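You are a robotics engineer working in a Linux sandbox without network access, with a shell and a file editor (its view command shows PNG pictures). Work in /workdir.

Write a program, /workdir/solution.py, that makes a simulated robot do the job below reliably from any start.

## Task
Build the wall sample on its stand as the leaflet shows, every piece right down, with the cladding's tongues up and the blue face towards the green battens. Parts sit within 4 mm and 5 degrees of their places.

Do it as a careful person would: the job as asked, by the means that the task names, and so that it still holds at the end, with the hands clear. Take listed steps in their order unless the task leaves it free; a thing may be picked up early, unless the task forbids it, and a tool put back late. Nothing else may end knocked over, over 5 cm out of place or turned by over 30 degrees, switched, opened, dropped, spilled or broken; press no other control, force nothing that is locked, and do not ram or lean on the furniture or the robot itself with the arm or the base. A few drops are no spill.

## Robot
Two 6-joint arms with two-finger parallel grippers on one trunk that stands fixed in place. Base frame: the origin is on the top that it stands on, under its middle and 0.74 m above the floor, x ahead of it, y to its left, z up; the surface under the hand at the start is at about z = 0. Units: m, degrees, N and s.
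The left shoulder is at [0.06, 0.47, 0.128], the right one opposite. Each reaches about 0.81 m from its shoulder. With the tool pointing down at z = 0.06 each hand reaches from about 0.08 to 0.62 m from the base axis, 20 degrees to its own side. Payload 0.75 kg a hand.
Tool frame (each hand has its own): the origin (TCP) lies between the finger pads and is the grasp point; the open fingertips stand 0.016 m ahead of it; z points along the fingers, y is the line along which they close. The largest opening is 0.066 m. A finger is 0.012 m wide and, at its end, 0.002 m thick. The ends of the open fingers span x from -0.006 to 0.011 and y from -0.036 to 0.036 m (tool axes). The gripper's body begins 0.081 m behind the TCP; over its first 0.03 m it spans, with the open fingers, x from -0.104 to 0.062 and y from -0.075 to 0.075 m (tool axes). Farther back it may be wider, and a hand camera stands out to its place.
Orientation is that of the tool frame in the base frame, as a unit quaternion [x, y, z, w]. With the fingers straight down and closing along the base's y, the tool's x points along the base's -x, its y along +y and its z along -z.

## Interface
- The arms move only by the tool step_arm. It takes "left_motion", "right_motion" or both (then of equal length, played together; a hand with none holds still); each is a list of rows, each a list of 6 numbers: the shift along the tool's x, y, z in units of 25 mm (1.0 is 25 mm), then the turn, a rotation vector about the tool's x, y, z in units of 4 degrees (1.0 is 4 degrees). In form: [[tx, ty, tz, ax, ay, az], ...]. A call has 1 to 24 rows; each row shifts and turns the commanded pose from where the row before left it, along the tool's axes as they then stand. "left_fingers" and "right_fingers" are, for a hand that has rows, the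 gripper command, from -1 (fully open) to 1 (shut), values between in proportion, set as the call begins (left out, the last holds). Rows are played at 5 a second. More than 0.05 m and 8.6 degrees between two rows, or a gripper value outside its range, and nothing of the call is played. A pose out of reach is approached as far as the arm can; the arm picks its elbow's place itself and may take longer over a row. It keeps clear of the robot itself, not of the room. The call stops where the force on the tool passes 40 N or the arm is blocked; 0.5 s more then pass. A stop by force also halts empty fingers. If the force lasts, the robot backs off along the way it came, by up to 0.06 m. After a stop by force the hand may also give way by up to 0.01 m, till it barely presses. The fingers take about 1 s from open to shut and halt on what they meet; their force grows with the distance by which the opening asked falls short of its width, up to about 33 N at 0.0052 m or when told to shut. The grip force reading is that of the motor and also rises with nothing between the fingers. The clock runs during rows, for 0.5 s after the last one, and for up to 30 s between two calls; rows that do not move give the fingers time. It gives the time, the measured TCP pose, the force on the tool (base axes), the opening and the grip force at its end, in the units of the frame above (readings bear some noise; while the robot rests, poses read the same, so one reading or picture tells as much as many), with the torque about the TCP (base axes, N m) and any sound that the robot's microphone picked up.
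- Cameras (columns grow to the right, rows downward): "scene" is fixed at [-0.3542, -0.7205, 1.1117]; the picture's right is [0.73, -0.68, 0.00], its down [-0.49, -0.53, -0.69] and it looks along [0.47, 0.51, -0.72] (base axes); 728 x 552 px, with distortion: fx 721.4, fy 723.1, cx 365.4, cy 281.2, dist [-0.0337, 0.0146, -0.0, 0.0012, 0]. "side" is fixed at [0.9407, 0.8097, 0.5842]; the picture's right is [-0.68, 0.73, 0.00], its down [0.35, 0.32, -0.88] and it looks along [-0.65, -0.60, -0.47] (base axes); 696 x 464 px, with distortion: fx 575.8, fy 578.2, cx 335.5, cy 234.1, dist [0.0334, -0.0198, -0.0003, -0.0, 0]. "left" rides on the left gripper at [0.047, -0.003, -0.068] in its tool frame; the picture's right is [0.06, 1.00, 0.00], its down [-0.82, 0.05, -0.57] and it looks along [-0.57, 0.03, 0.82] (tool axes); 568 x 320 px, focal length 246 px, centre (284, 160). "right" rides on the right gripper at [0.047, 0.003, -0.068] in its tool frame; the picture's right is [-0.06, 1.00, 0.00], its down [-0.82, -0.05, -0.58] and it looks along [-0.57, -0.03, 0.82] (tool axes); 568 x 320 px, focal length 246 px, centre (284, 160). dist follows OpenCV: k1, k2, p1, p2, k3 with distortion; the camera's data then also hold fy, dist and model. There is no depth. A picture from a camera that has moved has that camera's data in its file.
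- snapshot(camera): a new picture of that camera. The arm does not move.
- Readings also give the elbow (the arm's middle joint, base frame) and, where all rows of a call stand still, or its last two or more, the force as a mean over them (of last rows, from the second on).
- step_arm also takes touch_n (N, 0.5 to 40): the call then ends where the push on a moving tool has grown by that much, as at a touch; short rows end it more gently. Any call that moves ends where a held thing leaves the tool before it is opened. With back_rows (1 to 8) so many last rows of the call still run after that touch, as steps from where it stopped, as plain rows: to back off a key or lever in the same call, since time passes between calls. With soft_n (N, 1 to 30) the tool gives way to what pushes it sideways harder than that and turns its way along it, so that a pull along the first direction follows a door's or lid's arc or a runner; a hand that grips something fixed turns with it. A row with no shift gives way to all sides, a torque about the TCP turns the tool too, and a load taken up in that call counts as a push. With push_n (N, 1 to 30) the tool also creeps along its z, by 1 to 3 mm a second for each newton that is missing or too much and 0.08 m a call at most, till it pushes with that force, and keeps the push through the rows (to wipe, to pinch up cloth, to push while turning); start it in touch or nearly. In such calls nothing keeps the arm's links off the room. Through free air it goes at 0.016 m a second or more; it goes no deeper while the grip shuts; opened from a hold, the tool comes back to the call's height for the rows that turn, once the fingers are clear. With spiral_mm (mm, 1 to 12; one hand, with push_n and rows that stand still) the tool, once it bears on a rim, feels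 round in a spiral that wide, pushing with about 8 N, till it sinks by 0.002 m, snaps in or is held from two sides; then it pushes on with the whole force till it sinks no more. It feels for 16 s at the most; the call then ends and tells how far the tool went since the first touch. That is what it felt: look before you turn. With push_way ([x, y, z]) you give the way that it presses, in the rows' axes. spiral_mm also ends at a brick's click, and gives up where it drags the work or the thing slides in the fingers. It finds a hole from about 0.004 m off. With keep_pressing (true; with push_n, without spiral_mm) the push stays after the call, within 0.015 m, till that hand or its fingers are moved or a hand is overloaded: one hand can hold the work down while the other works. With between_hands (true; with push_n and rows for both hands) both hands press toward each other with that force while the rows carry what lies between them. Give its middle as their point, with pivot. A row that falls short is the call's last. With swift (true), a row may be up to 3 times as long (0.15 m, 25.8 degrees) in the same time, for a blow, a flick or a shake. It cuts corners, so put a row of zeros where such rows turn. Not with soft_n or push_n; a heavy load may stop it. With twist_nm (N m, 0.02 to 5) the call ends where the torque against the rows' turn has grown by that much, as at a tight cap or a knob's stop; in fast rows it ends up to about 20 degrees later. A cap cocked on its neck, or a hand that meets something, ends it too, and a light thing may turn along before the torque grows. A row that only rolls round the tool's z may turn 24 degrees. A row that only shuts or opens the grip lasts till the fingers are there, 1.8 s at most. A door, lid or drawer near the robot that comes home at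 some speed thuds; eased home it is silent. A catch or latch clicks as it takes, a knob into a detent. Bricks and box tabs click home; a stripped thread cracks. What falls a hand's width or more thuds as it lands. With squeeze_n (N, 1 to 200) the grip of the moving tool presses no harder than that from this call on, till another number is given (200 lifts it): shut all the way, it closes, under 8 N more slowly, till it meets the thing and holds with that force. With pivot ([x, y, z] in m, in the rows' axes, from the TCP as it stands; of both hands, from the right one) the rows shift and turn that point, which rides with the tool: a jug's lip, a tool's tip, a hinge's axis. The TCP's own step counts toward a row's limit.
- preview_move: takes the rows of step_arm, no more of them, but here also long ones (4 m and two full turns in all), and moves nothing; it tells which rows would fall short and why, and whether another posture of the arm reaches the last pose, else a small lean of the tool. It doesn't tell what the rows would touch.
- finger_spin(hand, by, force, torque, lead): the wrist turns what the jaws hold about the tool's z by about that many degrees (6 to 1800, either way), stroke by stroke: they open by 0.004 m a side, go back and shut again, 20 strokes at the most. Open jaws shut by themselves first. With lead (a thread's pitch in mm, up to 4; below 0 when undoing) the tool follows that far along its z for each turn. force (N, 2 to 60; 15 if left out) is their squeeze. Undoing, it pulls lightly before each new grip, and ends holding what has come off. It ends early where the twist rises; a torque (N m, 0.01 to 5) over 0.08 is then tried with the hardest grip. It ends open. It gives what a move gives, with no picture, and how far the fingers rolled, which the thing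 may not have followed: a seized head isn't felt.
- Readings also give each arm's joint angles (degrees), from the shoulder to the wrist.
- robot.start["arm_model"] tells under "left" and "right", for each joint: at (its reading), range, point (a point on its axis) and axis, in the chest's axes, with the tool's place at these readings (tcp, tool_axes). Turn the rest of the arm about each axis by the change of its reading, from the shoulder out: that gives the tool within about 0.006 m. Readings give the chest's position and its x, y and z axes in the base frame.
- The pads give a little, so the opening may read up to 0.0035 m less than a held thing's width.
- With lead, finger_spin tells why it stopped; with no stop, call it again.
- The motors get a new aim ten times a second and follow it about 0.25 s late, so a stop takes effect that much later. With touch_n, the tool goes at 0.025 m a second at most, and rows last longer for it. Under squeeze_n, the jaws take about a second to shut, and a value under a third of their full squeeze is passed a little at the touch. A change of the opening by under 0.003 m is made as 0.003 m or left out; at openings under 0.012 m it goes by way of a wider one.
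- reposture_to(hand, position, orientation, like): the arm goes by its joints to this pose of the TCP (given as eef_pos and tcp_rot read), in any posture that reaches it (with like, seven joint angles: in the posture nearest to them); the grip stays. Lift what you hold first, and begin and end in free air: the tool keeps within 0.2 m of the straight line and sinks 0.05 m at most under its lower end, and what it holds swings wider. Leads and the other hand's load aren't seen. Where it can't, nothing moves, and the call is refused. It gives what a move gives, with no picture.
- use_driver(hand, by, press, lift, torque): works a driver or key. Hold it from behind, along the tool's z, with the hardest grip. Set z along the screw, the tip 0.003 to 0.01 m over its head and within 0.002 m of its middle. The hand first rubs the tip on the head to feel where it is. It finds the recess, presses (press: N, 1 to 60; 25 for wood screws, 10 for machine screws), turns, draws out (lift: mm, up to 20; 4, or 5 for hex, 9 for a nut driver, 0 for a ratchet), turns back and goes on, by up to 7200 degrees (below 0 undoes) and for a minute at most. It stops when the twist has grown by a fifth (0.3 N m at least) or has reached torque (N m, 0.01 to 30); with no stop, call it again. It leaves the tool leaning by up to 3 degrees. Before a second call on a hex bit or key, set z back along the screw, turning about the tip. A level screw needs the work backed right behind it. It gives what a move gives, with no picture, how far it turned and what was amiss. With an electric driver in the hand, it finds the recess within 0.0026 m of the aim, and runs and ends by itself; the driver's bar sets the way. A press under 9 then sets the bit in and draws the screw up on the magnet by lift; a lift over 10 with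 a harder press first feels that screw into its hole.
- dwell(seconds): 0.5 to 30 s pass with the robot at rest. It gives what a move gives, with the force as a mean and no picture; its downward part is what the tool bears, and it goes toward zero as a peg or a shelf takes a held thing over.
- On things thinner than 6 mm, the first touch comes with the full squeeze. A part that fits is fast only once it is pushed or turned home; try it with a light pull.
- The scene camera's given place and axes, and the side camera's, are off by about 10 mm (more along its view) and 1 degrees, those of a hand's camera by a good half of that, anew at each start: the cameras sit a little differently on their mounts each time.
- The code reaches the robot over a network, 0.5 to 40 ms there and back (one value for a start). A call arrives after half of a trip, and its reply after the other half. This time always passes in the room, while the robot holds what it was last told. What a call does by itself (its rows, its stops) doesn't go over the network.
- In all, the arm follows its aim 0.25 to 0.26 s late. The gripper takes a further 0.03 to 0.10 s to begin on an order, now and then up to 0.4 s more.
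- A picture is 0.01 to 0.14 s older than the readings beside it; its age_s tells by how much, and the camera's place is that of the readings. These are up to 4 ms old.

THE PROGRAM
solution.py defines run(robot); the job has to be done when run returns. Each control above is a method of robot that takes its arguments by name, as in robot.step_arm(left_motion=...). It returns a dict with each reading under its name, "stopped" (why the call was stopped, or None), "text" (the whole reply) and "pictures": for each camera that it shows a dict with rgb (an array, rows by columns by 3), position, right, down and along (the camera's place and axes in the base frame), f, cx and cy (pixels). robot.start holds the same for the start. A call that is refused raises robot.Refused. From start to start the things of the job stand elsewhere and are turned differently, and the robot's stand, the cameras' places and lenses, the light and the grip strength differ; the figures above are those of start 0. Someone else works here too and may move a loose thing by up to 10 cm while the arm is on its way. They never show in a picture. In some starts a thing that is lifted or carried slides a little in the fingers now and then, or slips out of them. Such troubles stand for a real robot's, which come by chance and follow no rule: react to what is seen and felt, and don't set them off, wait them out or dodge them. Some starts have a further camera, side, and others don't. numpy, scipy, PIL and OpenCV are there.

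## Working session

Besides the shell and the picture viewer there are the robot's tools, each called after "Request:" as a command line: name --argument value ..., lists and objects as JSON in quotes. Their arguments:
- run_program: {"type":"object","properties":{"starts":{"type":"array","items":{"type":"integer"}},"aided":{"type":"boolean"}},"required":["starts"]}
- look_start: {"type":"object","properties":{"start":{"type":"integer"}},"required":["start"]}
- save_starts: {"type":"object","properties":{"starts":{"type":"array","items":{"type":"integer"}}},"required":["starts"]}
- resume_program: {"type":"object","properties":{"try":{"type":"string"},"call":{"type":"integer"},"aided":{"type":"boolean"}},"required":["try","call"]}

Start 0 reads:
t: 0.0
left_eef_pos: [0.2688, 0.3219, 0.3445]
left_tcp_rot: [0.001, 1.0, 0.005, -0.006]
left_force: [-0.1, -0.7, 0.5]
left_wrist_torque: [-0.01, 0.02, -0.03]
left_gripper_width: 0.066
left_grip_force: 0.0
left_joint angles: [35.4, -14.9, 0.0, 83.2, -0.1, 112.7, 35.2]
left_elbow: [0.0439, 0.481, 0.4327]
right_eef_pos: [0.3947, -0.4692, 0.2019]
right_tcp_rot: [-0.003, 1.0, -0.001, -0.01]
right_force: [-0.4, 0.3, 0.3]
right_wrist_torque: [0.02, 0.03, -0.02]
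right_gripper_width: 0.066
right_grip_force: 0.0
right_joint angles: [0.2, -3.7, 0.0, 99.4, -0.1, 85.5, -0.1]
right_elbow: [0.0999, -0.4699, 0.431]
chest position: [0.0002, 0.0, 0.1278]
chest axes: [[1.0, 0.0, 0.0], [0.0, 1.0, 0.0], [0.0, 0.0, 1.0]]
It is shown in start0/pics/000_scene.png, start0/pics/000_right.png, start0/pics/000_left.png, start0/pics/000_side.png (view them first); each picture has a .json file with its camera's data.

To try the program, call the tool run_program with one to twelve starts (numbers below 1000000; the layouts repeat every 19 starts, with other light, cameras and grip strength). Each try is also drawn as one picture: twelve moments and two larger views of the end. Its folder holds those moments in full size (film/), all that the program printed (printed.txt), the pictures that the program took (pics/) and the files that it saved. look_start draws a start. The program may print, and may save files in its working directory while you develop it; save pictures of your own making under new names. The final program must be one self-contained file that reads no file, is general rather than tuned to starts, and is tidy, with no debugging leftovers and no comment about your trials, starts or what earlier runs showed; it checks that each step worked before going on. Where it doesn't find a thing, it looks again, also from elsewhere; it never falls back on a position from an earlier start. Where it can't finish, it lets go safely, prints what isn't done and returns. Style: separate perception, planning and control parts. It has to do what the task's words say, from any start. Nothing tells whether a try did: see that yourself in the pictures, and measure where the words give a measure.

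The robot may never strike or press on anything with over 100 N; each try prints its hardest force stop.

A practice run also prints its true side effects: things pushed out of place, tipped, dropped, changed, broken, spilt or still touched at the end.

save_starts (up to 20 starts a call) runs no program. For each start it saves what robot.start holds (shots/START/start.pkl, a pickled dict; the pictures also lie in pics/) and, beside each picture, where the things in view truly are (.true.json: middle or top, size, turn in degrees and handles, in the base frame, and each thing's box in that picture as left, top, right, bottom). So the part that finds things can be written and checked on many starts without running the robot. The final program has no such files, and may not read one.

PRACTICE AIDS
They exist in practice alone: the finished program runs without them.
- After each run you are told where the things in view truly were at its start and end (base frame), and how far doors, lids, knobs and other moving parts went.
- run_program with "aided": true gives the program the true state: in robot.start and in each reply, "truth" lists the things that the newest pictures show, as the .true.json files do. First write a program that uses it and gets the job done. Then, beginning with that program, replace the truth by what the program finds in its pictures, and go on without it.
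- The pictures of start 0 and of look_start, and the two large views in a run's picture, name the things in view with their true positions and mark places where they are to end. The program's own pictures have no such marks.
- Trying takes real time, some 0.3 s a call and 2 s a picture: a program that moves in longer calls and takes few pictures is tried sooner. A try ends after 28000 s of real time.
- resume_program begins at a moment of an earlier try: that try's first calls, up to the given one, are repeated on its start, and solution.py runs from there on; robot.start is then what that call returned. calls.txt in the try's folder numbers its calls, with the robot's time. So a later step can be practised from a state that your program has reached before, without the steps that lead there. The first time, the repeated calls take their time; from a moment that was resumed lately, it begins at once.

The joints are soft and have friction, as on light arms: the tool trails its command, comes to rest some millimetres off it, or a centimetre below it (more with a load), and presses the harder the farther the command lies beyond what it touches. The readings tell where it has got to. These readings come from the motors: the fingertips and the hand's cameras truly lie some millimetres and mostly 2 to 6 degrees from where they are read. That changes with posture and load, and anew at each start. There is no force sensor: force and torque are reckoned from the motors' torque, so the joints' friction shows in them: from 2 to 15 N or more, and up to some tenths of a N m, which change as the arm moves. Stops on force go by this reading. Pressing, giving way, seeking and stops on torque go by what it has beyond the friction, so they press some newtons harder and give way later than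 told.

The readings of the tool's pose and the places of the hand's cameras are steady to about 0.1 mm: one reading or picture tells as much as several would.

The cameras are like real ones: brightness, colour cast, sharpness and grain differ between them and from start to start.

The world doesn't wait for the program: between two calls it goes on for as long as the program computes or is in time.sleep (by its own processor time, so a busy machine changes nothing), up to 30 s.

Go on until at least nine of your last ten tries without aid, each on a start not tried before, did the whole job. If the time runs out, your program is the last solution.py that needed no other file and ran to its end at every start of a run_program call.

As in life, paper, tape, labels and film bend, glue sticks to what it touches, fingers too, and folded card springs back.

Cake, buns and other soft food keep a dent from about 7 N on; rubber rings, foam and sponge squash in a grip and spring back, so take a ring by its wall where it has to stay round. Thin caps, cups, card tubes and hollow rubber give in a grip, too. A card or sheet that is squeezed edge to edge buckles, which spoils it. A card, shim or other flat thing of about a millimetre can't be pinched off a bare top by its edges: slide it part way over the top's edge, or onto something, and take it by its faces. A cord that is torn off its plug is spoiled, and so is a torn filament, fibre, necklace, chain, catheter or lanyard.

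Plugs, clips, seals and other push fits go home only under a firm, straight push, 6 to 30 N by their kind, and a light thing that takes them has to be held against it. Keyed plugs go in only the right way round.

```bash
cd /workdir; ls -laR . | head -60; for f in start0/pics/*.json; do echo $f; cat $f; echo; done; nproc; free -g; python3 -V; pip list 2>/dev/null | head -80
```

```text
.:
total 16
drwxr-xr-x  4 agent agent 4096 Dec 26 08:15 .
drwxr-xr-x 22 root  root  4096 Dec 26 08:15 ..
drwxr-xr-x  2 agent agent 4096 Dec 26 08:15 pics
drwxr-xr-x  3 agent agent 4096 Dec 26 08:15 start0

./pics:
total 8
drwxr-xr-x 2 agent agent 4096 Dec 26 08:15 .
drwxr-xr-x 4 agent agent 4096 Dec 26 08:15 ..

./start0:
total 12
drwxr-xr-x 3 agent agent 4096 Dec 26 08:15 .
drwxr-xr-x 4 agent agent 4096 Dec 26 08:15 ..
drwxr-xr-x 2 agent agent 4096 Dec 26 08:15 pics

./start0/pics:
total 1568
drwxr-xr-x 2 agent agent   4096 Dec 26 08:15 .
drwxr-xr-x 3 agent agent   4096 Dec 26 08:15 ..
-rw-r--r-- 1 agent agent    196 Jan  1  1970 000_left.json
-rw-r--r-- 1 agent agent 255105 Jan  1  1970 000_left.png
-rw-r--r-- 1 agent agent    198 Jan  1  1970 000_right.json
-rw-r--r-- 1 agent agent 235153 Jan  1  1970 000_right.png
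-rw-r--r-- 1 agent agent    275 Jan  1  1970 000_scene.json
-rw-r--r-- 1 agent agent 615902 Jan  1  1970 000_scene.png
-rw-r--r-- 1 agent agent    274 Jan  1  1970 000_side.json
-rw-r--r-- 1 agent agent 464928 Jan  1  1970 000_side.png
start0/pics/000_left.json
{"position": [0.2218, 0.319, 0.4136], "right": [-0.0583, 0.9983, 0.0108], "down": [0.8243, 0.042, 0.5646], "along": [0.5631, 0.0418, -0.8253], "f": 245.5, "cx": 284.0, "cy": 160.0, "age_s": 0.035}
start0/pics/000_right.json
{"position": [0.3491, -0.466, 0.2716], "right": [0.0537, 0.9985, -0.0041], "down": [0.8279, -0.0423, 0.5593], "along": [0.5584, -0.0335, -0.829], "f": 245.5, "cx": 284.0, "cy": 160.0, "age_s": 0.02}
start0/pics/000_scene.json
{"position": [-0.3542, -0.7205, 1.1117], "right": [0.732, -0.6813, 0.0], "down": [-0.4921, -0.5287, -0.6916], "along": [0.4712, 0.5063, -0.7223], "f": 721.4, "cx": 365.4, "cy": 281.2, "fy": 723.1, "dist": [-0.0337, 0.0146, -0.0, 0.0012, 0], "model": "radial", "age_s": 0.042}
start0/pics/000_side.json
{"position": [0.9407, 0.8097, 0.5842], "right": [-0.6789, 0.7343, 0.0], "down": [0.3478, 0.3215, -0.8807], "along": [-0.6467, -0.5979, -0.4736], "f": 575.8, "cx": 335.5, "cy": 234.1, "fy": 578.2, "dist": [0.0334, -0.0198, -0.0003, -0.0, 0], "model": "radial", "age_s": 0.02}
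2
               total        used        free      shared  buff/cache   available
Mem:               3           0           3           0           0           3
Swap:              0           0           0
Python 3.13.15
```

View /workdir/start0/pics/000_scene.png

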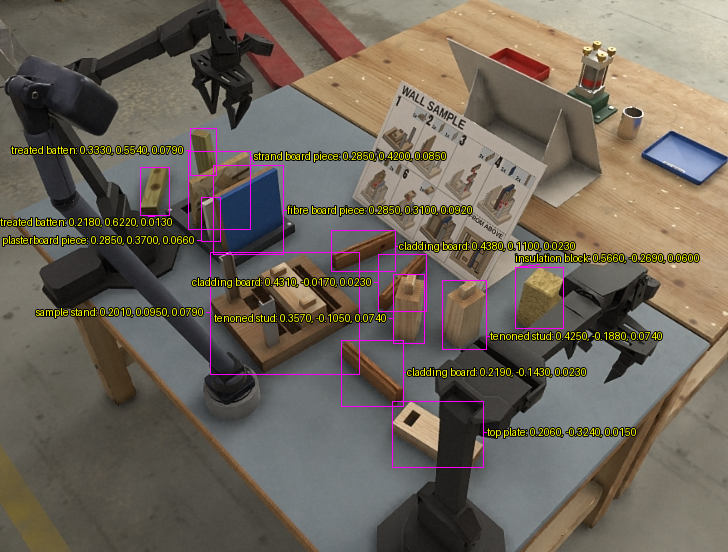

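View /workdir/start0/pics/000_side.png

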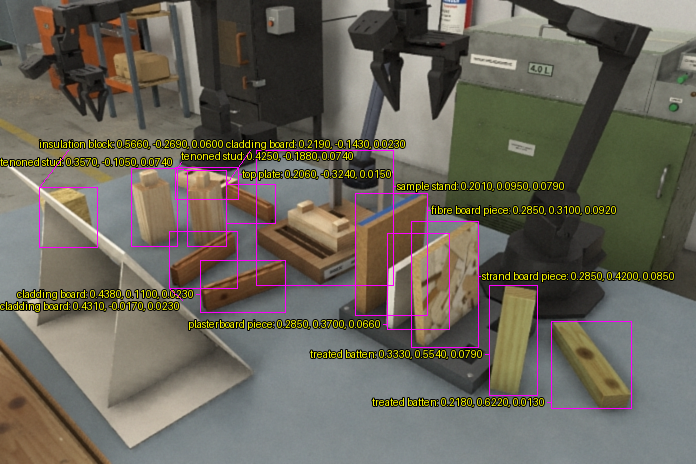

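View /workdir/start0/pics/000_left.png

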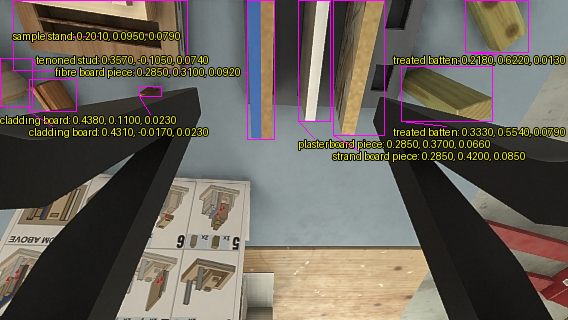

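View /workdir/start0/pics/000_right.png

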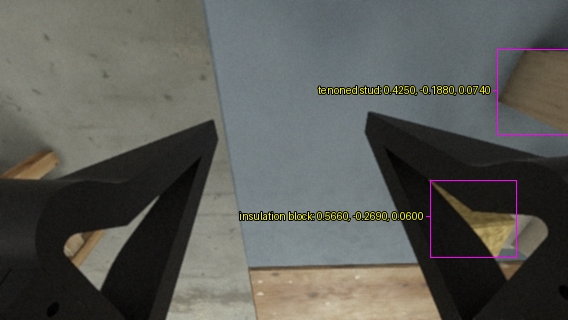

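Request:
save_starts --starts '[0,1,2,3,4,5,6,7,8,9,10,11,12,13,14,15,16,17,18]'

```text
shots/0: start.pkl, pics/000_scene.true.json, pics/000_right.true.json, pics/000_left.true.json, pics/000_side.true.json
shots/1: start.pkl, pics/000_scene.true.json, pics/000_right.true.json, pics/000_left.true.json, pics/000_side.true.json
shots/2: start.pkl, pics/000_scene.true.json, pics/000_right.true.json, pics/000_left.true.json, pics/000_side.true.json
shots/3: start.pkl, pics/000_scene.true.json, pics/000_right.true.json, pics/000_left.true.json, pics/000_side.true.json
shots/4: start.pkl, pics/000_scene.true.json, pics/000_right.true.json, pics/000_left.true.json, pics/000_side.true.json
shots/5: start.pkl, pics/000_scene.true.json, pics/000_right.true.json, pics/000_left.true.json, pics/000_side.true.json
shots/6: start.pkl, pics/000_scene.true.json, pics/000_right.true.json, pics/000_left.true.json, pics/000_side.true.json
start 7: the simulator could not run this start; take another
shots/8: start.pkl, pics/000_scene.true.json, pics/000_right.true.json, pics/000_left.true.json, pics/000_side.true.json
shots/9: start.pkl, pics/000_scene.true.json, pics/000_right.true.json, pics/000_left.true.json, pics/000_side.true.json
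shots/10: start.pkl, pics/000_scene.true.json, pics/000_right.true.json, pics/000_left.true.json, pics/000_side.true.json
shots/11: start.pkl, pics/000_scene.true.json, pics/000_right.true.json, pics/000_left.true.json, pics/000_side.true.json
shots/12: start.pkl, pics/000_scene.true.json, pics/000_right.true.json, pics/000_left.true.json, pics/000_side.true.json
shots/13: start.pkl, pics/000_scene.true.json, pics/000_right.true.json, pics/000_left.true.json, pics/000_side.true.json
shots/14: start.pkl, pics/000_scene.true.json, pics/000_right.true.json, pics/000_left.true.json, pics/000_side.true.json
shots/15: start.pkl, pics/000_scene.true.json, pics/000_right.true.json, pics/000_left.true.json, pics/000_side.true.json
shots/16: start.pkl, pics/000_scene.true.json, pics/000_right.true.json, pics/000_left.true.json, pics/000_side.true.json
shots/17: start.pkl, pics/000_scene.true.json, pics/000_right.true.json, pics/000_left.true.json, pics/000_side.true.json
shots/18: start.pkl, pics/000_scene.true.json, pics/000_right.true.json, pics/000_left.true.json, pics/000_side.true.json
```

```bash
cd /workdir; ls -R shots | head -40; python3 -c "
import numpy, scipy, cv2, PIL; print(numpy.__version__, scipy.__version__, cv2.__version__, PIL.__version__)
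"; python3 -c "import matplotlib; print(matplotlib.__version__)"; python3 -c "import torch"; python3 -c "import sklearn"; python3 -c "import numba"; which gcc g++ cc; df -h /workdir /tmp
```

```text
shots:
0
1
10
11
12
13
14
15
16
17
18
2
3
4
5
6
8
9

shots/0:
pics
start.pkl

shots/0/pics:
000_left.json
000_left.png
000_left.true.json
000_right.json
000_right.png
000_right.true.json
000_scene.json
000_scene.png
000_scene.true.json
000_side.json
000_side.png
000_side.true.json

shots/1:
pics
2.3.5 1.16.1 4.12.0 12.3.0
Filesystem      Size  Used Avail Use% Mounted on
/dev/vda        252G  1.4G   80G   2% /
/dev/vda        252G  1.4G   80G   2% /Traceback (most recent call last):
  File "<string>", line 1, in <module>
    import matplotlib; print(matplotlib.__version__)
    ^^^^^^^^^^^^^^^^^
ModuleNotFoundError: No module named 'matplotlib'
Traceback (most recent call last):
  File "<string>", line 1, in <module>
    import torch
ModuleNotFoundError: No module named 'torch'
Traceback (most recent call last):
  File "<string>", line 1, in <module>
    import sklearn
ModuleNotFoundError: No module named 'sklearn'
Traceback (most recent call last):
  File "<string>", line 1, in <module>
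    import numba
ModuleNotFoundError: No module named 'numba'
which: no gcc in (/usr/local/sbin:/usr/local/bin:/usr/sbin:/usr/bin:/sbin:/bin)
which: no g++ in (/usr/local/sbin:/usr/local/bin:/usr/sbin:/usr/bin:/sbin:/bin)
which: no cc in (/usr/local/sbin:/usr/local/bin:/usr/sbin:/usr/bin:/sbin:/bin)
```

```bash
cd /workdir; cat shots/0/pics/000_scene.true.json; echo; python3 -c "
import pickle
d=pickle.load(open('shots/0/start.pkl','rb'))
for k,v in d.items():
    if k=='pictures':
        for c,p in v.items(): print(c,{kk:(vv if kk!='rgb' else vv.shape) for kk,vv in p.items()})
    else: print(k,':',v)
"
```

```text
{"time_s": 0.0, "things": [{"name": "sample stand", "centre": [0.201, 0.095, 0.079], "size": [0.23, 0.2, 0.158], "yaw": 174.0, "tilt": 0, "foot_top_z": [0.0, 0.158], "box": [210, 252, 359, 374]}, {"name": "plasterboard piece", "centre": [0.285, 0.37, 0.066], "size": [0.012, 0.152, 0.12], "yaw": -90.0, "tilt": 0, "foot_top_z": [0.006, 0.126], "box": [201, 197, 220, 241]}, {"name": "strand board piece", "centre": [0.285, 0.42, 0.085], "size": [0.015, 0.152, 0.157], "yaw": -90.0, "tilt": 8, "foot_top_z": [0.006, 0.163], "box": [188, 151, 250, 229]}, {"name": "fibre board piece", "centre": [0.285, 0.31, 0.092], "size": [0.022, 0.152, 0.172], "yaw": -90.0, "tilt": 0, "foot_top_z": [0.006, 0.178], "box": [213, 165, 283, 254]}, {"name": "treated batten", "centre": [0.218, 0.622, 0.013], "size": [0.025, 0.038, 0.158], "yaw": -132.0, "tilt": 90, "foot_top_z": [0.0, 0.025], "box": [140, 167, 169, 215]}, {"name": "tenoned stud", "centre": [0.357, -0.105, 0.074], "size": [0.058, 0.045, 0.148], "yaw": 32.0, "tilt": 0, "foot_top_z": [0.0, 0.148], "box": [393, 274, 424, 343]}, {"name": "treated batten", "centre": [0.333, 0.554, 0.079], "size": [0.025, 0.038, 0.158], "yaw":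 23.0, "tilt": 0, "foot_top_z": [0.0, 0.158], "box": [190, 128, 216, 175]}, {"name": "tenoned stud", "centre": [0.425, -0.188, 0.074], "size": [0.058, 0.045, 0.148], "yaw": -4.0, "tilt": 0, "foot_top_z": [0.0, 0.148], "box": [442, 280, 486, 349]}, {"name": "insulation block", "centre": [0.566, -0.269, 0.06], "size": [0.058, 0.061, 0.119], "yaw": 7.0, "tilt": 0, "foot_top_z": [0.0, 0.119], "box": [515, 267, 563, 328]}, {"name": "top plate", "centre": [0.206, -0.324, 0.015], "size": [0.058, 0.152, 0.03], "yaw": -170.0, "tilt": 0, "foot_top_z": [0.0, 0.03], "box": [392, 401, 483, 467]}, {"name": "cladding board", "centre": [0.219, -0.143, 0.023], "size": [0.019, 0.152, 0.046], "yaw": -2.0, "tilt": 0, "foot_top_z": [0.0, 0.046], "box": [341, 340, 403, 406]}, {"name": "cladding board", "centre": [0.438, 0.11, 0.023], "size": [0.019, 0.152, 0.046], "yaw": 78.0, "tilt": 0, "foot_top_z": [0.0, 0.046], "box": [331, 230, 395, 271]}, {"name": "cladding board", "centre": [0.431, -0.017, 0.023], "size": [0.019, 0.152, 0.046], "yaw": -79.0, "tilt": 0, "foot_top_z": [0.0, 0.046], "box": [378, 254, 426, 311]}]}
stopped : None
text : t: 0.0
left_eef_pos: [0.2688, 0.3219, 0.3445]
left_tcp_rot: [0.001, 1.0, 0.005, -0.006]
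left_force: [-0.1, -0.7, 0.5]
left_wrist_torque: [-0.01, 0.02, -0.03]
left_gripper_width: 0.066
left_grip_force: 0.0
left_joint angles: [35.4, -14.9, 0.0, 83.2, -0.1, 112.7, 35.2]
left_elbow: [0.0439, 0.481, 0.4327]
right_eef_pos: [0.3947, -0.4692, 0.2019]
right_tcp_rot: [-0.003, 1.0, -0.001, -0.01]
right_force: [-0.4, 0.3, 0.3]
right_wrist_torque: [0.02, 0.03, -0.02]
right_gripper_width: 0.066
right_grip_force: 0.0
right_joint angles: [0.2, -3.7, 0.0, 99.4, -0.1, 85.5, -0.1]
right_elbow: [0.0999, -0.4699, 0.431]
chest position: [0.0002, 0.0, 0.1278]
chest axes: [[1.0, 0.0, 0.0], [0.0, 1.0, 0.0], [0.0, 0.0, 1.0]]
t : 0.0
left_eef_pos : [0.2688, 0.3219, 0.3445]
left_tcp_rot : [0.001, 1.0, 0.005, -0.006]
left_force : [-0.1, -0.7, 0.5]
left_wrist_torque : [-0.01, 0.02, -0.03]
left_gripper_width : 0.066
left_grip_force : 0.0
left_joint angles : [35.4, -14.9, 0.0, 83.2, -0.1, 112.7, 35.2]
left_elbow : [0.0439, 0.481, 0.4327]
right_eef_pos : [0.3947, -0.4692, 0.2019]
right_tcp_rot : [-0.003, 1.0, -0.001, -0.01]
right_force : [-0.4, 0.3, 0.3]
right_wrist_torque : [0.02, 0.03, -0.02]
right_gripper_width : 0.066
right_grip_force : 0.0
right_joint angles : [0.2, -3.7, 0.0, 99.4, -0.1, 85.5, -0.1]
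right_elbow : [0.0999, -0.4699, 0.431]
chest position : [0.0002, 0.0, 0.1278]
chest axes : [[1.0, 0.0, 0.0], [0.0, 1.0, 0.0], [0.0, 0.0, 1.0]]
scene {'position': array([-0.3542, -0.7205,  1.1117]), 'right': array([ 0.732 , -0.6813,  0.    ]), 'down': array([-0.4921, -0.5287, -0.6916]), 'along': array([ 0.4712,  0.5063, -0.7223]), 'f': 721.4, 'cx': 365.4, 'cy': 281.2, 'fy': 723.1, 'dist': array([-0.0337,  0.0146, -0.    ,  0.0012,  0.    ]), 'model': 'radial', 'age_s': 0.042, 'rgb': (552, 728, 3)}
right {'position': array([ 0.3491, -0.466 ,  0.2716]), 'right': array([ 0.0537,  0.9985, -0.0041]), 'down': array([ 0.8279, -0.0423,  0.5593]), 'along': array([ 0.5584, -0.0335, -0.829 ]), 'f': 245.5, 'cx': 284.0, 'cy': 160.0, 'age_s': 0.02, 'rgb': (320, 568, 3)}
left {'position': array([0.2218, 0.319 , 0.4136]), 'right': array([-0.0583,  0.9983,  0.0108]), 'down': array([0.8243, 0.042 , 0.5646]), 'along': array([ 0.5631,  0.0418, -0.8253]), 'f': 245.5, 'cx': 284.0, 'cy': 160.0, 'age_s': 0.035, 'rgb': (320, 568, 3)}
side {'position': array([0.9407, 0.8097, 0.5842]), 'right': array([-0.6789,  0.7343,  0.    ]), 'down': array([ 0.3478,  0.3215, -0.8807]), 'along': array([-0.6467, -0.5979, -0.4736]), 'f': 575.8, 'cx': 335.5, 'cy': 234.1, 'fy': 578.2, 'dist': array([ 0.0334, -0.0198, -0.0003, -0.    ,  0.    ]), 'model': 'radial', 'age_s': 0.02, 'rgb': (464, 696, 3)}
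arm_model : {'left': {'at': [35.42, -14.88, 0.0, 83.19, -0.07, 112.67, 35.24], 'range': [[-175.0, 175.0], [-104.0, 70.0], [0.0, 0.0], [2.0, 178.0], [-175.0, 175.0], [-105.0, 126.0], [-175.0, 175.0]], 'point': [[0.06, 0.47, -0.048], [0.06, 0.47, 0.0], [0.06, 0.47, 0.0], [0.0441, 0.4813, 0.3053], [0.1956, 0.3736, 0.3792], [0.2713, 0.3197, 0.4161], [0.2699, 0.3209, 0.3114]], 'axis': [[0.0, 0.0, -1.0], [0.5795, 0.815, 0.0], [0.0, 0.0, 0.0], [0.5795, 0.815, 0.0], [-0.7573, 0.5385, -0.3695], [0.5791, 0.8152, 0.0012], [0.0133, -0.0109, 0.9999]], 'slides': [False, False, False, False, False, False, False], 'tcp': [0.2687, 0.3219, 0.2164], 'tool_axes': [[-0.9999, 0.0017, 0.0126], [0.0018, 0.9999, 0.0109], [-0.0125, 0.0109, -0.9999]]}, 'right': {'at': [0.23, -3.72, 0.0, 99.35, -0.14, 85.47, -0.12], 'range': [[-175.0, 175.0], [-104.0, 70.0], [0.0, 0.0], [2.0, 178.0], [-175.0, 175.0], [-105.0, 126.0], [-175.0, 175.0]], 'point': [[0.06, -0.47, -0.048], [0.06, -0.47, 0.0], [0.06, -0.47, 0.0], [0.0999, -0.4698, 0.3033], [0.299, -0.469, 0.2837], [0.3985, -0.4686, 0.2739], [0.3965, -0.4689, 0.1691]], 'axis': [[0.0, 0.0, 1.0], [-0.004, 1.0, 0.0], [0.0, 0.0, 0.0], [-0.004, 1.0, 0.0], [0.9952, 0.004, -0.0981], [-0.0043, 1.0, -0.0024], [-0.0191, -0.0025, -0.9998]], 'slides': [False, False, False, False, False, False, False], 'tcp': [0.3947, -0.4691, 0.0741], 'tool_axes': [[-0.9998, -0.0055, 0.0183], [-0.0056, 1.0, -0.0024], [-0.0183, -0.0025, -0.9998]]}}
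```

View /workdir/shots/0/pics/000_scene.png

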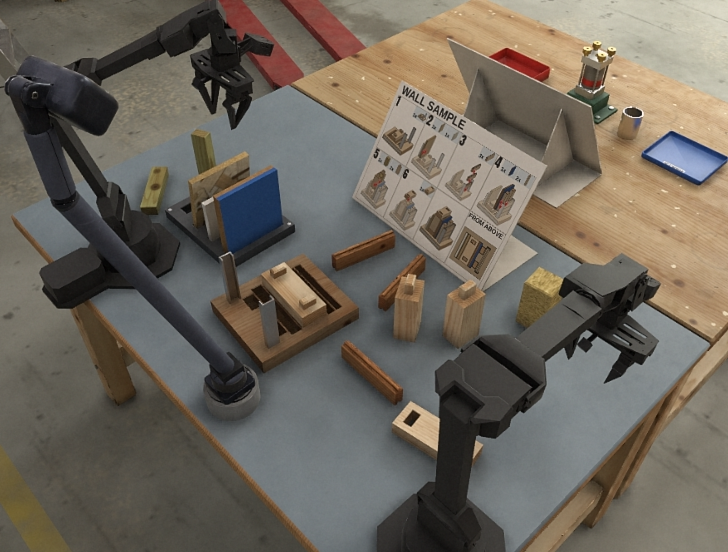

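```bash
cd /workdir; mkdir -p tmp; cat > tmp/mont.py <<'E'
import sys,cv2,numpy as np
def mont(files,out,cols=2,scale=1.0):
    ims=[cv2.imread(f) if isinstance(f,str) else f for f in files]
    h=max(i.shape[0] for i in ims);w=max(i.shape[1] for i in ims)
    rows=(len(ims)+cols-1)//cols
    M=np.zeros((rows*h,cols*w,3),np.uint8)
    for k,i in enumerate(ims):
        M[k//cols*h:k//cols*h+i.shape[0],k%cols*w:k%cols*w+i.shape[1]]=i
    if scale!=1: M=cv2.resize(M,None,fx=scale,fy=scale,interpolation=cv2.INTER_CUBIC if scale>1 else cv2.INTER_AREA)
    cv2.imwrite(out,M)
if __name__=='__main__':
    mont(sys.argv[4:],sys.argv[1],int(sys.argv[2]),float(sys.argv[3]))
E
python3 tmp/mont.py tmp/m1.png 3 1 shots/{1,2,3,4,5,6}/pics/000_scene.png
python3 tmp/mont.py tmp/m2.png 3 1 shots/{8,9,10,11,12,13}/pics/000_scene.png
python3 tmp/mont.py tmp/m3.png 3 1 shots/{14,15,16,17,18}/pics/000_scene.png
python3 - <<'E'
import json,glob,pickle
for s in [0,1,2,3,4,5,6,8,9,10,11,12,13,14,15,16,17,18]:
    T={}
    for f in glob.glob(f'shots/{s}/pics/*.true.json'):
        for t in json.load(open(f))['things']: T[(t['name'],tuple(t['centre']))]=t
    d=pickle.load(open(f'shots/{s}/start.pkl','rb'))
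    print('==',s,list(d['pictures']),d['left_eef_pos'],d['right_eef_pos'],d['chest position'],d['pictures']['scene']['position'])
    for k in sorted(T):
        t=T[k]; print('  ',t['name'][:12].ljust(12),t['centre'],t['size'],t['yaw'],t['tilt'])
E
```

```text
== 0 ['scene', 'right', 'left', 'side'] [0.2688, 0.3219, 0.3445] [0.3947, -0.4692, 0.2019] [0.0002, 0.0, 0.1278] [-0.3542 -0.7205  1.1117]
   cladding boa [0.219, -0.143, 0.023] [0.019, 0.152, 0.046] -2.0 0
   cladding boa [0.431, -0.017, 0.023] [0.019, 0.152, 0.046] -79.0 0
   cladding boa [0.438, 0.11, 0.023] [0.019, 0.152, 0.046] 78.0 0
   fibre board  [0.285, 0.31, 0.092] [0.022, 0.152, 0.172] -90.0 0
   insulation b [0.566, -0.269, 0.06] [0.058, 0.061, 0.119] 7.0 0
   plasterboard [0.285, 0.37, 0.066] [0.012, 0.152, 0.12] -90.0 0
   sample stand [0.201, 0.095, 0.079] [0.23, 0.2, 0.158] 174.0 0
   strand board [0.285, 0.42, 0.085] [0.015, 0.152, 0.157] -90.0 8
   tenoned stud [0.357, -0.105, 0.074] [0.058, 0.045, 0.148] 32.0 0
   tenoned stud [0.425, -0.188, 0.074] [0.058, 0.045, 0.148] -4.0 0
   top plate    [0.206, -0.324, 0.015] [0.058, 0.152, 0.03] -170.0 0
   treated batt [0.218, 0.622, 0.013] [0.025, 0.038, 0.158] -132.0 90
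   treated batt [0.333, 0.554, 0.079] [0.025, 0.038, 0.158] 23.0 0
== 1 ['scene', 'right', 'left', 'side'] [0.2867, 0.0266, 0.2252] [0.3634, -0.3284, 0.2285] [0.0, 0.0001, 0.1279] [0.7359 0.6279 0.6814]
   cladding boa [0.141, -0.233, 0.023] [0.019, 0.152, 0.046] 88.0 0
   cladding boa [0.215, -0.467, 0.023] [0.019, 0.152, 0.046] 177.0 0
   cladding boa [0.32, -0.229, 0.023] [0.019, 0.152, 0.046] -107.0 0
   fibre board  [0.285, 0.11, 0.092] [0.022, 0.152, 0.172] -90.0 0
   insulation b [0.484, -0.487, 0.06] [0.058, 0.061, 0.119] 119.0 0
   leaflet      [0.641, -0.088, 0.133] [0.42, 0.193, 0.265] -89.0 0
   plasterboard [0.285, 0.17, 0.066] [0.012, 0.152, 0.12] -90.0 0
   sample stand [0.208, -0.045, 0.079] [0.23, 0.2, 0.158] 87.0 0
   strand board [0.285, 0.23, 0.085] [0.015, 0.152, 0.157] -90.0 0
   tenoned stud [0.388, -0.015, 0.074] [0.058, 0.045, 0.148] -126.0 0
   tenoned stud [0.448, -0.207, 0.074] [0.058, 0.045, 0.148] -57.0 0
   top plate    [0.331, -0.417, 0.015] [0.058, 0.152, 0.03] 171.0 0
   treated batt [0.105, 0.263, 0.019] [0.025, 0.038, 0.158] -5.0 90
   treated batt [0.314, 0.434, 0.079] [0.025, 0.038, 0.158] -127.0 0
== 2 ['scene', 'right', 'left', 'side'] [0.3406, 0.3466, 0.3071] [0.3966, -0.4687, 0.3008] [-0.0002, -0.0, 0.1278] [ 1.0423 -0.23    0.6762]
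   cladding boa [0.194, -0.143, 0.023] [0.019, 0.152, 0.046] -80.0 0
   cladding boa [0.199, -0.029, 0.023] [0.019, 0.152, 0.046] -102.0 0
   cladding boa [0.377, -0.118, 0.023] [0.019, 0.152, 0.046] -173.0 0
   fibre board  [0.285, 0.31, 0.092] [0.022, 0.152, 0.172] -90.0 0
   insulation b [0.466, -0.174, 0.06] [0.058, 0.061, 0.119] -141.0 0
   plasterboard [0.285, 0.37, 0.066] [0.012, 0.152, 0.12] -90.0 0
   sample stand [0.27, 0.135, 0.079] [0.23, 0.2, 0.158] 168.0 0
   strand board [0.285, 0.42, 0.085] [0.015, 0.152, 0.157] -90.0 8
   tenoned stud [0.336, -0.264, 0.074] [0.058, 0.045, 0.148] 89.0 0
   tenoned stud [0.448, 0.066, 0.074] [0.058, 0.045, 0.148] 107.0 0
   top plate    [0.089, -0.284, 0.015] [0.058, 0.152, 0.03] 47.0 0
   treated batt [0.181, 0.578, 0.079] [0.025, 0.038, 0.158] 36.0 0
   treated batt [0.299, 0.591, 0.079] [0.025, 0.038, 0.158] 32.0 0
== 3 ['scene', 'right', 'left', 'side'] [0.3254, 0.1382, 0.2256] [0.3273, -0.1292, 0.2254] [0.0001, -0.0, 0.1281] [-0.3358  0.7285  1.1717]
   cladding boa [0.074, -0.245, 0.023] [0.019, 0.152, 0.046] -51.0 0
   cladding boa [0.259, -0.156, 0.023] [0.019, 0.152, 0.046] -61.0 0
   cladding boa [0.401, -0.044, 0.023] [0.019, 0.152, 0.046] 171.0 0
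   fibre board  [0.285, 0.21, 0.092] [0.022, 0.152, 0.172] -90.0 0
   insulation b [0.518, -0.423, 0.06] [0.058, 0.061, 0.119] 142.0 0
   leaflet      [0.618, 0.052, 0.133] [0.42, 0.193, 0.265] -88.0 0
   plasterboard [0.285, 0.27, 0.066] [0.012, 0.152, 0.12] -90.0 0
   sample stand [0.242, 0.025, 0.079] [0.23, 0.2, 0.158] -93.0 0
   strand board [0.285, 0.33, 0.085] [0.015, 0.152, 0.157] -90.0 0
   tenoned stud [0.392, -0.276, 0.074] [0.058, 0.045, 0.148] -118.0 0
   tenoned stud [0.427, -0.184, 0.074] [0.058, 0.045, 0.148] 90.0 0
   top plate    [0.269, -0.328, 0.015] [0.058, 0.152, 0.03] 31.0 0
   treated batt [0.338, 0.477, 0.028] [0.025, 0.038, 0.158] 90.0 79
   treated batt [0.476, 0.257, 0.079] [0.025, 0.038, 0.158] 22.0 0
== 4 ['scene', 'right', 'left', 'side'] [0.2865, 0.0194, 0.2238] [0.3052, -0.2871, 0.3421] [0.0001, 0.0002, 0.1282] [-0.5126  0.971   1.1712]
   cladding boa [0.322, -0.338, 0.023] [0.019, 0.152, 0.046] -92.0 0
   cladding boa [0.348, -0.456, 0.023] [0.019, 0.152, 0.046] -16.0 0
   cladding boa [0.349, -0.279, 0.023] [0.019, 0.152, 0.046] -82.0 0
   fibre board  [0.285, 0.11, 0.092] [0.022, 0.152, 0.172] -90.0 0
   insulation b [0.124, -0.274, 0.06] [0.058, 0.061, 0.119] -116.0 0
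   leaflet      [0.662, -0.063, 0.133] [0.42, 0.193, 0.265] -91.0 0
   plasterboard [0.285, 0.17, 0.066] [0.012, 0.152, 0.12] -90.0 0
   sample stand [0.233, -0.078, 0.079] [0.23, 0.2, 0.158] -105.0 0
   strand board [0.285, 0.23, 0.085] [0.015, 0.152, 0.157] -90.0 0
   tenoned stud [0.492, -0.184, 0.074] [0.058, 0.045, 0.148] -62.0 0
   tenoned stud [0.507, -0.349, 0.074] [0.058, 0.045, 0.148] -66.0 0
   top plate    [0.219, -0.528, 0.015] [0.058, 0.152, 0.03] -10.0 0
   treated batt [0.24, 0.295, 0.085] [0.025, 0.038, 0.158] -90.0 0
   treated batt [0.508, 0.227, 0.079] [0.025, 0.038, 0.158] 56.0 0
== 5 ['scene', 'right', 'left', 'side'] [0.3072, 0.2843, 0.3131] [0.3969, -0.4688, 0.3058] [0.0001, 0.0001, 0.1281] [-0.194  -0.4995  0.8957]
   cladding boa [0.192, -0.143, 0.023] [0.019, 0.152, 0.046] -85.0 0
   cladding boa [0.225, -0.053, 0.023] [0.019, 0.152, 0.046] -90.0 0
   cladding boa [0.321, -0.098, 0.023] [0.019, 0.152, 0.046] -86.0 0
   fibre board  [0.285, 0.31, 0.092] [0.022, 0.152, 0.172] -90.0 0
   insulation b [0.516, -0.186, 0.06] [0.058, 0.061, 0.119] -86.0 0
   leaflet      [0.612, 0.161, 0.133] [0.42, 0.193, 0.265] -104.0 0
   plasterboard [0.285, 0.37, 0.066] [0.012, 0.152, 0.12] -90.0 0
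   sample stand [0.232, 0.126, 0.079] [0.23, 0.2, 0.158] -71.0 0
   strand board [0.285, 0.42, 0.085] [0.015, 0.152, 0.157] -90.0 8
   tenoned stud [0.417, -0.023, 0.074] [0.058, 0.045, 0.148] 93.0 0
   tenoned stud [0.423, 0.157, 0.074] [0.058, 0.045, 0.148] 177.0 0
   top plate    [0.186, -0.285, 0.015] [0.058, 0.152, 0.03] -152.0 0
   treated batt [0.32, 0.581, 0.079] [0.025, 0.038, 0.158] -38.0 0
   treated batt [0.505, 0.443, 0.079] [0.025, 0.038, 0.158] -16.0 0
== 6 ['scene', 'right', 'left', 'side'] [0.2384, 0.3446, 0.3572] [0.3942, -0.4717, 0.2018] [0.0, 0.0001, 0.1279] [-0.3727 -1.0014  1.4309]
   cladding boa [0.167, -0.032, 0.023] [0.019, 0.152, 0.046] -99.0 0
   cladding boa [0.192, -0.199, 0.023] [0.019, 0.152, 0.046] 161.0 0
   cladding boa [0.463, 0.113, 0.023] [0.019, 0.152, 0.046] 155.0 0
   fibre board  [0.285, 0.31, 0.092] [0.022, 0.152, 0.172] -90.0 0
   insulation b [0.175, -0.369, 0.06] [0.058, 0.061, 0.119] 28.0 0
   plasterboard [0.285, 0.37, 0.066] [0.012, 0.152, 0.12] -90.0 0
   sample stand [0.197, 0.149, 0.079] [0.23, 0.2, 0.158] 92.0 0
   strand board [0.285, 0.42, 0.085] [0.015, 0.152, 0.157] -90.0 8
   tenoned stud [0.432, -0.202, 0.074] [0.058, 0.045, 0.148] 173.0 0
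   tenoned stud [0.539, -0.15, 0.074] [0.058, 0.045, 0.148] 137.0 0
   top plate    [0.306, -0.175, 0.015] [0.058, 0.152, 0.03] 17.0 0
   treated batt [0.243, 0.554, 0.079] [0.025, 0.038, 0.158] -137.0 0
   treated batt [0.427, 0.575, 0.079] [0.025, 0.038, 0.158] 62.0 0
== 8 ['scene', 'right', 'left', 'side'] [0.3116, 0.1677, 0.2735] [0.281, -0.0604, 0.2655] [-0.0001, 0.0, 0.1281] [-0.2081 -0.8849  1.0202]
   cladding boa [0.245, -0.147, 0.023] [0.019, 0.152, 0.046] -95.0 0
   cladding boa [0.256, -0.201, 0.023] [0.019, 0.152, 0.046] -82.0 0
   cladding boa [0.469, -0.069, 0.023] [0.019, 0.152, 0.046] -179.0 0
   fibre board  [0.285, 0.21, 0.092] [0.022, 0.152, 0.172] -90.0 0
   insulation b [0.547, -0.332, 0.06] [0.058, 0.061, 0.119] 141.0 0
   leaflet      [0.619, 0.02, 0.133] [0.42, 0.193, 0.265] -94.0 0
   plasterboard [0.285, 0.27, 0.066] [0.012, 0.152, 0.12] -90.0 0
   sample stand [0.32, 0.017, 0.079] [0.23, 0.2, 0.158] 82.0 0
   strand board [0.285, 0.33, 0.085] [0.015, 0.152, 0.157] -90.0 0
   tenoned stud [0.306, -0.353, 0.074] [0.058, 0.045, 0.148] 163.0 0
   tenoned stud [0.388, -0.189, 0.074] [0.058, 0.045, 0.148] 136.0 0
   top plate    [0.082, -0.287, 0.015] [0.058, 0.152, 0.03] -116.0 0
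   treated batt [0.236, 0.623, 0.013] [0.025, 0.038, 0.158] 100.0 90
   treated batt [0.409, 0.374, 0.079] [0.025, 0.038, 0.158] -1.0 0
== 9 ['scene', 'right', 'left', 'side'] [0.3317, 0.1216, 0.2256] [0.3114, -0.1676, 0.2761] [-0.0001, -0.0001, 0.128] [ 0.9736 -0.9042  0.965 ]
   cladding boa [0.213, -0.488, 0.023] [0.019, 0.152, 0.046] -14.0 0
   cladding boa [0.249, -0.16, 0.023] [0.019, 0.152, 0.046] -104.0 0
   cladding boa [0.435, -0.316, 0.023] [0.019, 0.152, 0.046] 81.0 0
   fibre board  [0.285, 0.21, 0.092] [0.022, 0.152, 0.172] -90.0 0
   insulation b [0.359, -0.45, 0.06] [0.058, 0.061, 0.119] -32.0 0
   leaflet      [0.662, 0.029, 0.133] [0.42, 0.193, 0.265] -90.0 0
   plasterboard [0.285, 0.27, 0.066] [0.012, 0.152, 0.12] -90.0 0
   sample stand [0.253, 0.017, 0.079] [0.23, 0.2, 0.158] -81.0 0
   strand board [0.285, 0.33, 0.085] [0.015, 0.152, 0.157] -90.0 0
   tenoned stud [0.143, -0.295, 0.074] [0.058, 0.045, 0.148] 121.0 0
   tenoned stud [0.491, 0.044, 0.074] [0.058, 0.045, 0.148] 16.0 0
   top plate    [0.445, -0.196, 0.015] [0.058, 0.152, 0.03] -66.0 0
   treated batt [0.301, 0.528, 0.079] [0.025, 0.038, 0.158] -13.0 0
   treated batt [0.51, 0.223, 0.079] [0.025, 0.038, 0.158] -79.0 0
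== 10 ['scene', 'right', 'left', 'side'] [0.3351, 0.1104, 0.2246] [0.3633, -0.2059, 0.2261] [0.0001, 0.0, 0.1282] [-0.5776  0.7553  1.4039]
   cladding boa [0.176, -0.288, 0.023] [0.019, 0.152, 0.046] 77.0 0
   cladding boa [0.26, -0.157, 0.023] [0.019, 0.152, 0.046] 72.0 0
   cladding boa [0.488, -0.185, 0.023] [0.019, 0.152, 0.046] -97.0 0
   fibre board  [0.285, 0.21, 0.092] [0.022, 0.152, 0.172] -90.0 0
   insulation b [0.357, -0.388, 0.06] [0.058, 0.061, 0.119] -106.0 0
   leaflet      [0.655, 0.077, 0.133] [0.42, 0.193, 0.265] -89.0 0
   plasterboard [0.285, 0.27, 0.066] [0.012, 0.152, 0.12] -90.0 0
   sample stand [0.275, 0.048, 0.079] [0.23, 0.2, 0.158] -83.0 0
   strand board [0.285, 0.33, 0.085] [0.015, 0.152, 0.157] -90.0 0
   tenoned stud [0.48, -0.033, 0.074] [0.058, 0.045, 0.148] -29.0 0
   tenoned stud [0.494, 0.116, 0.074] [0.058, 0.045, 0.148] -148.0 0
   top plate    [0.208, -0.429, 0.015] [0.058, 0.152, 0.03] -178.0 0
   treated batt [0.24, 0.395, 0.085] [0.025, 0.038, 0.158] -90.0 0
   treated batt [0.456, 0.23, 0.079] [0.025, 0.038, 0.158] 156.0 0
== 11 ['scene', 'right', 'left', 'side'] [0.3401, 0.0926, 0.2253] [0.3954, -0.47, 0.2184] [-0.0001, -0.0001, 0.128] [-0.1674 -0.4742  0.9541]
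   cladding boa [0.024, -0.285, 0.023] [0.019, 0.152, 0.046] -2.0 0
   cladding boa [0.237, -0.246, 0.023] [0.019, 0.152, 0.046] -86.0 0
   cladding boa [0.402, -0.291, 0.023] [0.019, 0.152, 0.046] 133.0 0
   fibre board  [0.285, 0.11, 0.092] [0.022, 0.152, 0.172] -90.0 0
   insulation b [0.286, -0.587, 0.06] [0.058, 0.061, 0.119] 77.0 0
   leaflet      [0.644, 0.039, 0.133] [0.42, 0.193, 0.265] -95.0 0
   plasterboard [0.285, 0.17, 0.066] [0.012, 0.152, 0.12] -90.0 0
   sample stand [0.195, -0.086, 0.079] [0.23, 0.2, 0.158] -100.0 0
   strand board [0.285, 0.23, 0.085] [0.015, 0.152, 0.157] -90.0 0
   tenoned stud [0.452, 0.078, 0.074] [0.058, 0.045, 0.148] -168.0 0
   tenoned stud [0.611, -0.263, 0.074] [0.058, 0.045, 0.148] -138.0 0
   top plate    [0.272, -0.374, 0.015] [0.058, 0.152, 0.03] 180.0 0
   treated batt [0.222, 0.402, 0.079] [0.025, 0.038, 0.158] -146.0 0
   treated batt [0.457, 0.348, 0.079] [0.025, 0.038, 0.158] -64.0 0
== 12 ['scene', 'right', 'left', 'side'] [0.2983, 0.2948, 0.3409] [0.3946, -0.4687, 0.2022] [-0.0, -0.0001, 0.1281] [-0.5971 -0.7297  0.9027]
   cladding boa [0.256, -0.054, 0.023] [0.019, 0.152, 0.046] -9.0 0
   cladding boa [0.433, 0.094, 0.023] [0.019, 0.152, 0.046] 32.0 0
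   cladding boa [0.502, -0.254, 0.023] [0.019, 0.152, 0.046] -170.0 0
   fibre board  [0.285, 0.31, 0.092] [0.022, 0.152, 0.172] -90.0 0
   insulation b [0.31, -0.251, 0.06] [0.058, 0.061, 0.119] 60.0 0
   plasterboard [0.285, 0.37, 0.066] [0.012, 0.152, 0.12] -90.0 0
   sample stand [0.251, 0.161, 0.079] [0.23, 0.2, 0.158] -94.0 0
   strand board [0.285, 0.42, 0.085] [0.015, 0.152, 0.157] -90.0 8
   tenoned stud [0.406, -0.168, 0.074] [0.058, 0.045, 0.148] -89.0 0
   tenoned stud [0.479, -0.057, 0.074] [0.058, 0.045, 0.148] 63.0 0
   top plate    [0.148, -0.208, 0.015] [0.058, 0.152, 0.03] -108.0 0
   treated batt [0.22, 0.583, 0.079] [0.025, 0.038, 0.158] -37.0 0
   treated batt [0.47, 0.486, 0.079] [0.025, 0.038, 0.158] -21.0 0
== 13 ['scene', 'right', 'left', 'side'] [0.288, 0.0175, 0.2532] [0.3953, -0.4701, 0.2451] [0.0001, -0.0, 0.128] [-0.2862 -0.7947  1.1503]
   cladding boa [0.118, -0.116, 0.023] [0.019, 0.152, 0.046] 180.0 0
   cladding boa [0.171, -0.319, 0.023] [0.019, 0.152, 0.046] 130.0 0
   cladding boa [0.42, -0.569, 0.023] [0.019, 0.152, 0.046] 97.0 0
   fibre board  [0.285, 0.11, 0.092] [0.022, 0.152, 0.172] -90.0 0
   insulation b [0.448, -0.463, 0.06] [0.058, 0.061, 0.119] 169.0 0
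   leaflet      [0.655, -0.079, 0.133] [0.42, 0.193, 0.265] -90.0 0
   plasterboard [0.285, 0.17, 0.066] [0.012, 0.152, 0.12] -90.0 0
   sample stand [0.314, -0.078, 0.079] [0.23, 0.2, 0.158] -90.0 0
   strand board [0.285, 0.23, 0.085] [0.015, 0.152, 0.157] -90.0 0
   tenoned stud [0.237, -0.369, 0.029] [0.058, 0.045, 0.148] 80.0 90
   tenoned stud [0.486, 0.071, 0.074] [0.058, 0.045, 0.148] -6.0 0
   top plate    [0.393, -0.345, 0.015] [0.058, 0.152, 0.03] -63.0 0
   treated batt [0.093, 0.346, 0.079] [0.025, 0.038, 0.158] -13.0 0
   treated batt [0.33, 0.379, 0.079] [0.025, 0.038, 0.158] -166.0 0
== 14 ['scene', 'right', 'left', 'side'] [0.3174, 0.1553, 0.2275] [0.3949, -0.4716, 0.2202] [-0.0001, -0.0, 0.1279] [-0.1351 -0.5728  0.8752]
   cladding boa [0.025, -0.207, 0.023] [0.019, 0.152, 0.046] 5.0 0
   cladding boa [0.234, -0.121, 0.023] [0.019, 0.152, 0.046] -72.0 0
   cladding boa [0.322, -0.286, 0.023] [0.019, 0.152, 0.046] -167.0 0
   fibre board  [0.285, 0.21, 0.092] [0.022, 0.152, 0.172] -90.0 0
   insulation b [0.465, -0.175, 0.06] [0.058, 0.061, 0.119] 1.0 0
   leaflet      [0.641, 0.089, 0.133] [0.42, 0.193, 0.265] -88.0 0
   plasterboard [0.285, 0.27, 0.066] [0.012, 0.152, 0.12] -90.0 0
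   sample stand [0.189, 0.074, 0.079] [0.23, 0.2, 0.158] -4.0 0
   strand board [0.285, 0.33, 0.085] [0.015, 0.152, 0.157] -90.0 0
   tenoned stud [0.362, -0.043, 0.074] [0.058, 0.045, 0.148] -171.0 0
   tenoned stud [0.506, -0.365, 0.074] [0.058, 0.045, 0.148] -99.0 0
   top plate    [0.29, -0.461, 0.015] [0.058, 0.152, 0.03] -129.0 0
   treated batt [0.007, 0.339, 0.079] [0.025, 0.038, 0.158] 120.0 0
   treated batt [0.33, 0.395, 0.085] [0.025, 0.038, 0.158] -90.0 0
== 15 ['scene', 'right', 'left', 'side'] [0.3845, 0.4331, 0.2645] [0.3955, -0.4717, 0.2577] [-0.0001, 0.0001, 0.1278] [-0.1117 -0.4861  0.9821]
   cladding boa [0.164, -0.096, 0.023] [0.019, 0.152, 0.046] -103.0 0
   cladding boa [0.172, -0.036, 0.023] [0.019, 0.152, 0.046] -90.0 0
   cladding boa [0.216, -0.261, 0.023] [0.019, 0.152, 0.046] 41.0 0
   fibre board  [0.285, 0.31, 0.092] [0.022, 0.152, 0.172] -90.0 0
   insulation b [0.4, -0.355, 0.06] [0.058, 0.061, 0.119] 1.0 0
   leaflet      [0.623, 0.246, 0.133] [0.42, 0.193, 0.265] -78.0 0
   plasterboard [0.285, 0.37, 0.066] [0.012, 0.152, 0.12] -90.0 0
   sample stand [0.287, 0.142, 0.079] [0.23, 0.2, 0.158] 91.0 0
   strand board [0.285, 0.42, 0.085] [0.015, 0.152, 0.157] -90.0 8
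   tenoned stud [0.387, -0.127, 0.074] [0.058, 0.045, 0.148] 80.0 0
   tenoned stud [0.475, -0.153, 0.074] [0.058, 0.045, 0.148] 56.0 0
   top plate    [0.079, -0.275, 0.015] [0.058, 0.152, 0.03] -10.0 0
   treated batt [0.193, 0.581, 0.079] [0.025, 0.038, 0.158] -104.0 0
   treated batt [0.434, 0.475, 0.079] [0.025, 0.038, 0.158] 77.0 0
== 16 ['scene', 'right', 'left', 'side'] [0.2836, 0.0538, 0.2678] [0.3581, -0.2143, 0.2275] [0.0002, -0.0, 0.1282] [-0.217   0.8127  1.5198]
   cladding boa [0.24, -0.251, 0.023] [0.019, 0.152, 0.046] -96.0 0
   cladding boa [0.249, -0.195, 0.023] [0.019, 0.152, 0.046] -97.0 0
   cladding boa [0.411, -0.271, 0.023] [0.019, 0.152, 0.046] -167.0 0
   fibre board  [0.285, 0.16, 0.092] [0.022, 0.152, 0.172] -90.0 0
   insulation b [0.304, -0.319, 0.06] [0.058, 0.061, 0.119] -82.0 0
   leaflet      [0.651, -0.159, 0.133] [0.42, 0.193, 0.265] -91.0 0
   plasterboard [0.285, 0.22, 0.066] [0.012, 0.152, 0.12] -90.0 0
   sample stand [0.196, -0.022, 0.079] [0.23, 0.2, 0.158] -76.0 0
   strand board [0.285, 0.28, 0.085] [0.015, 0.152, 0.157] -90.0 0
   tenoned stud [0.105, -0.272, 0.074] [0.058, 0.045, 0.148] 51.0 0
   tenoned stud [0.473, -0.072, 0.074] [0.058, 0.045, 0.148] 9.0 0
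   top plate    [0.279, -0.455, 0.015] [0.058, 0.152, 0.03] 147.0 0
   treated batt [0.175, 0.327, 0.079] [0.025, 0.038, 0.158] 4.0 0
   treated batt [0.42, 0.33, 0.079] [0.025, 0.038, 0.158] -19.0 0
== 17 ['scene', 'right', 'left', 'side'] [0.3577, 0.3904, 0.2712] [0.3964, -0.4702, 0.2648] [0.0003, 0.0, 0.128] [-0.1851 -0.5499  0.8552]
   cladding boa [0.154, -0.077, 0.023] [0.019, 0.152, 0.046] -68.0 0
   cladding boa [0.341, -0.163, 0.023] [0.019, 0.152, 0.046] -72.0 0
   cladding boa [0.501, -0.153, 0.023] [0.019, 0.152, 0.046] 180.0 0
   fibre board  [0.285, 0.31, 0.092] [0.022, 0.152, 0.172] -90.0 0
   insulation b [0.371, -0.275, 0.06] [0.058, 0.061, 0.119] -47.0 0
   plasterboard [0.285, 0.37, 0.066] [0.012, 0.152, 0.12] -90.0 0
   sample stand [0.328, 0.149, 0.079] [0.23, 0.2, 0.158] -157.0 0
   strand board [0.285, 0.42, 0.085] [0.015, 0.152, 0.157] -90.0 8
   tenoned stud [0.086, -0.168, 0.074] [0.058, 0.045, 0.148] 111.0 0
   tenoned stud [0.375, -0.063, 0.074] [0.058, 0.045, 0.148] 83.0 0
   top plate    [0.192, -0.293, 0.015] [0.058, 0.152, 0.03] 135.0 0
   treated batt [0.307, 0.624, 0.079] [0.025, 0.038, 0.158] 68.0 0
   treated batt [0.485, 0.522, 0.079] [0.025, 0.038, 0.158] 19.0 0
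== 18 ['scene', 'right', 'left', 'side'] [0.3963, 0.4688, 0.2785] [0.3774, -0.3474, 0.2847] [0.0, -0.0, 0.1281] [-0.1095  0.6283  1.3131]
   cladding boa [0.357, -0.332, 0.023] [0.019, 0.152, 0.046] 78.0 0
   cladding boa [0.416, -0.005, 0.023] [0.019, 0.152, 0.046] 177.0 0
   cladding boa [0.479, -0.295, 0.023] [0.019, 0.152, 0.046] -8.0 0
   fibre board  [0.285, 0.11, 0.092] [0.022, 0.152, 0.172] -90.0 0
   insulation b [0.334, -0.421, 0.06] [0.058, 0.061, 0.119] 112.0 0
   plasterboard [0.285, 0.17, 0.066] [0.012, 0.152, 0.12] -90.0 0
   sample stand [0.214, -0.058, 0.079] [0.23, 0.2, 0.158] -7.0 0
   strand board [0.285, 0.23, 0.085] [0.015, 0.152, 0.157] -90.0 0
   tenoned stud [0.235, -0.409, 0.074] [0.058, 0.045, 0.148] -176.0 0
   tenoned stud [0.255, -0.23, 0.074] [0.058, 0.045, 0.148] 90.0 0
   top plate    [0.23, -0.59, 0.015] [0.058, 0.152, 0.03] -29.0 0
   treated batt [0.108, 0.323, 0.079] [0.025, 0.038, 0.158] -104.0 0
   treated batt [0.46, 0.286, 0.079] [0.025, 0.038, 0.158] -119.0 0
```

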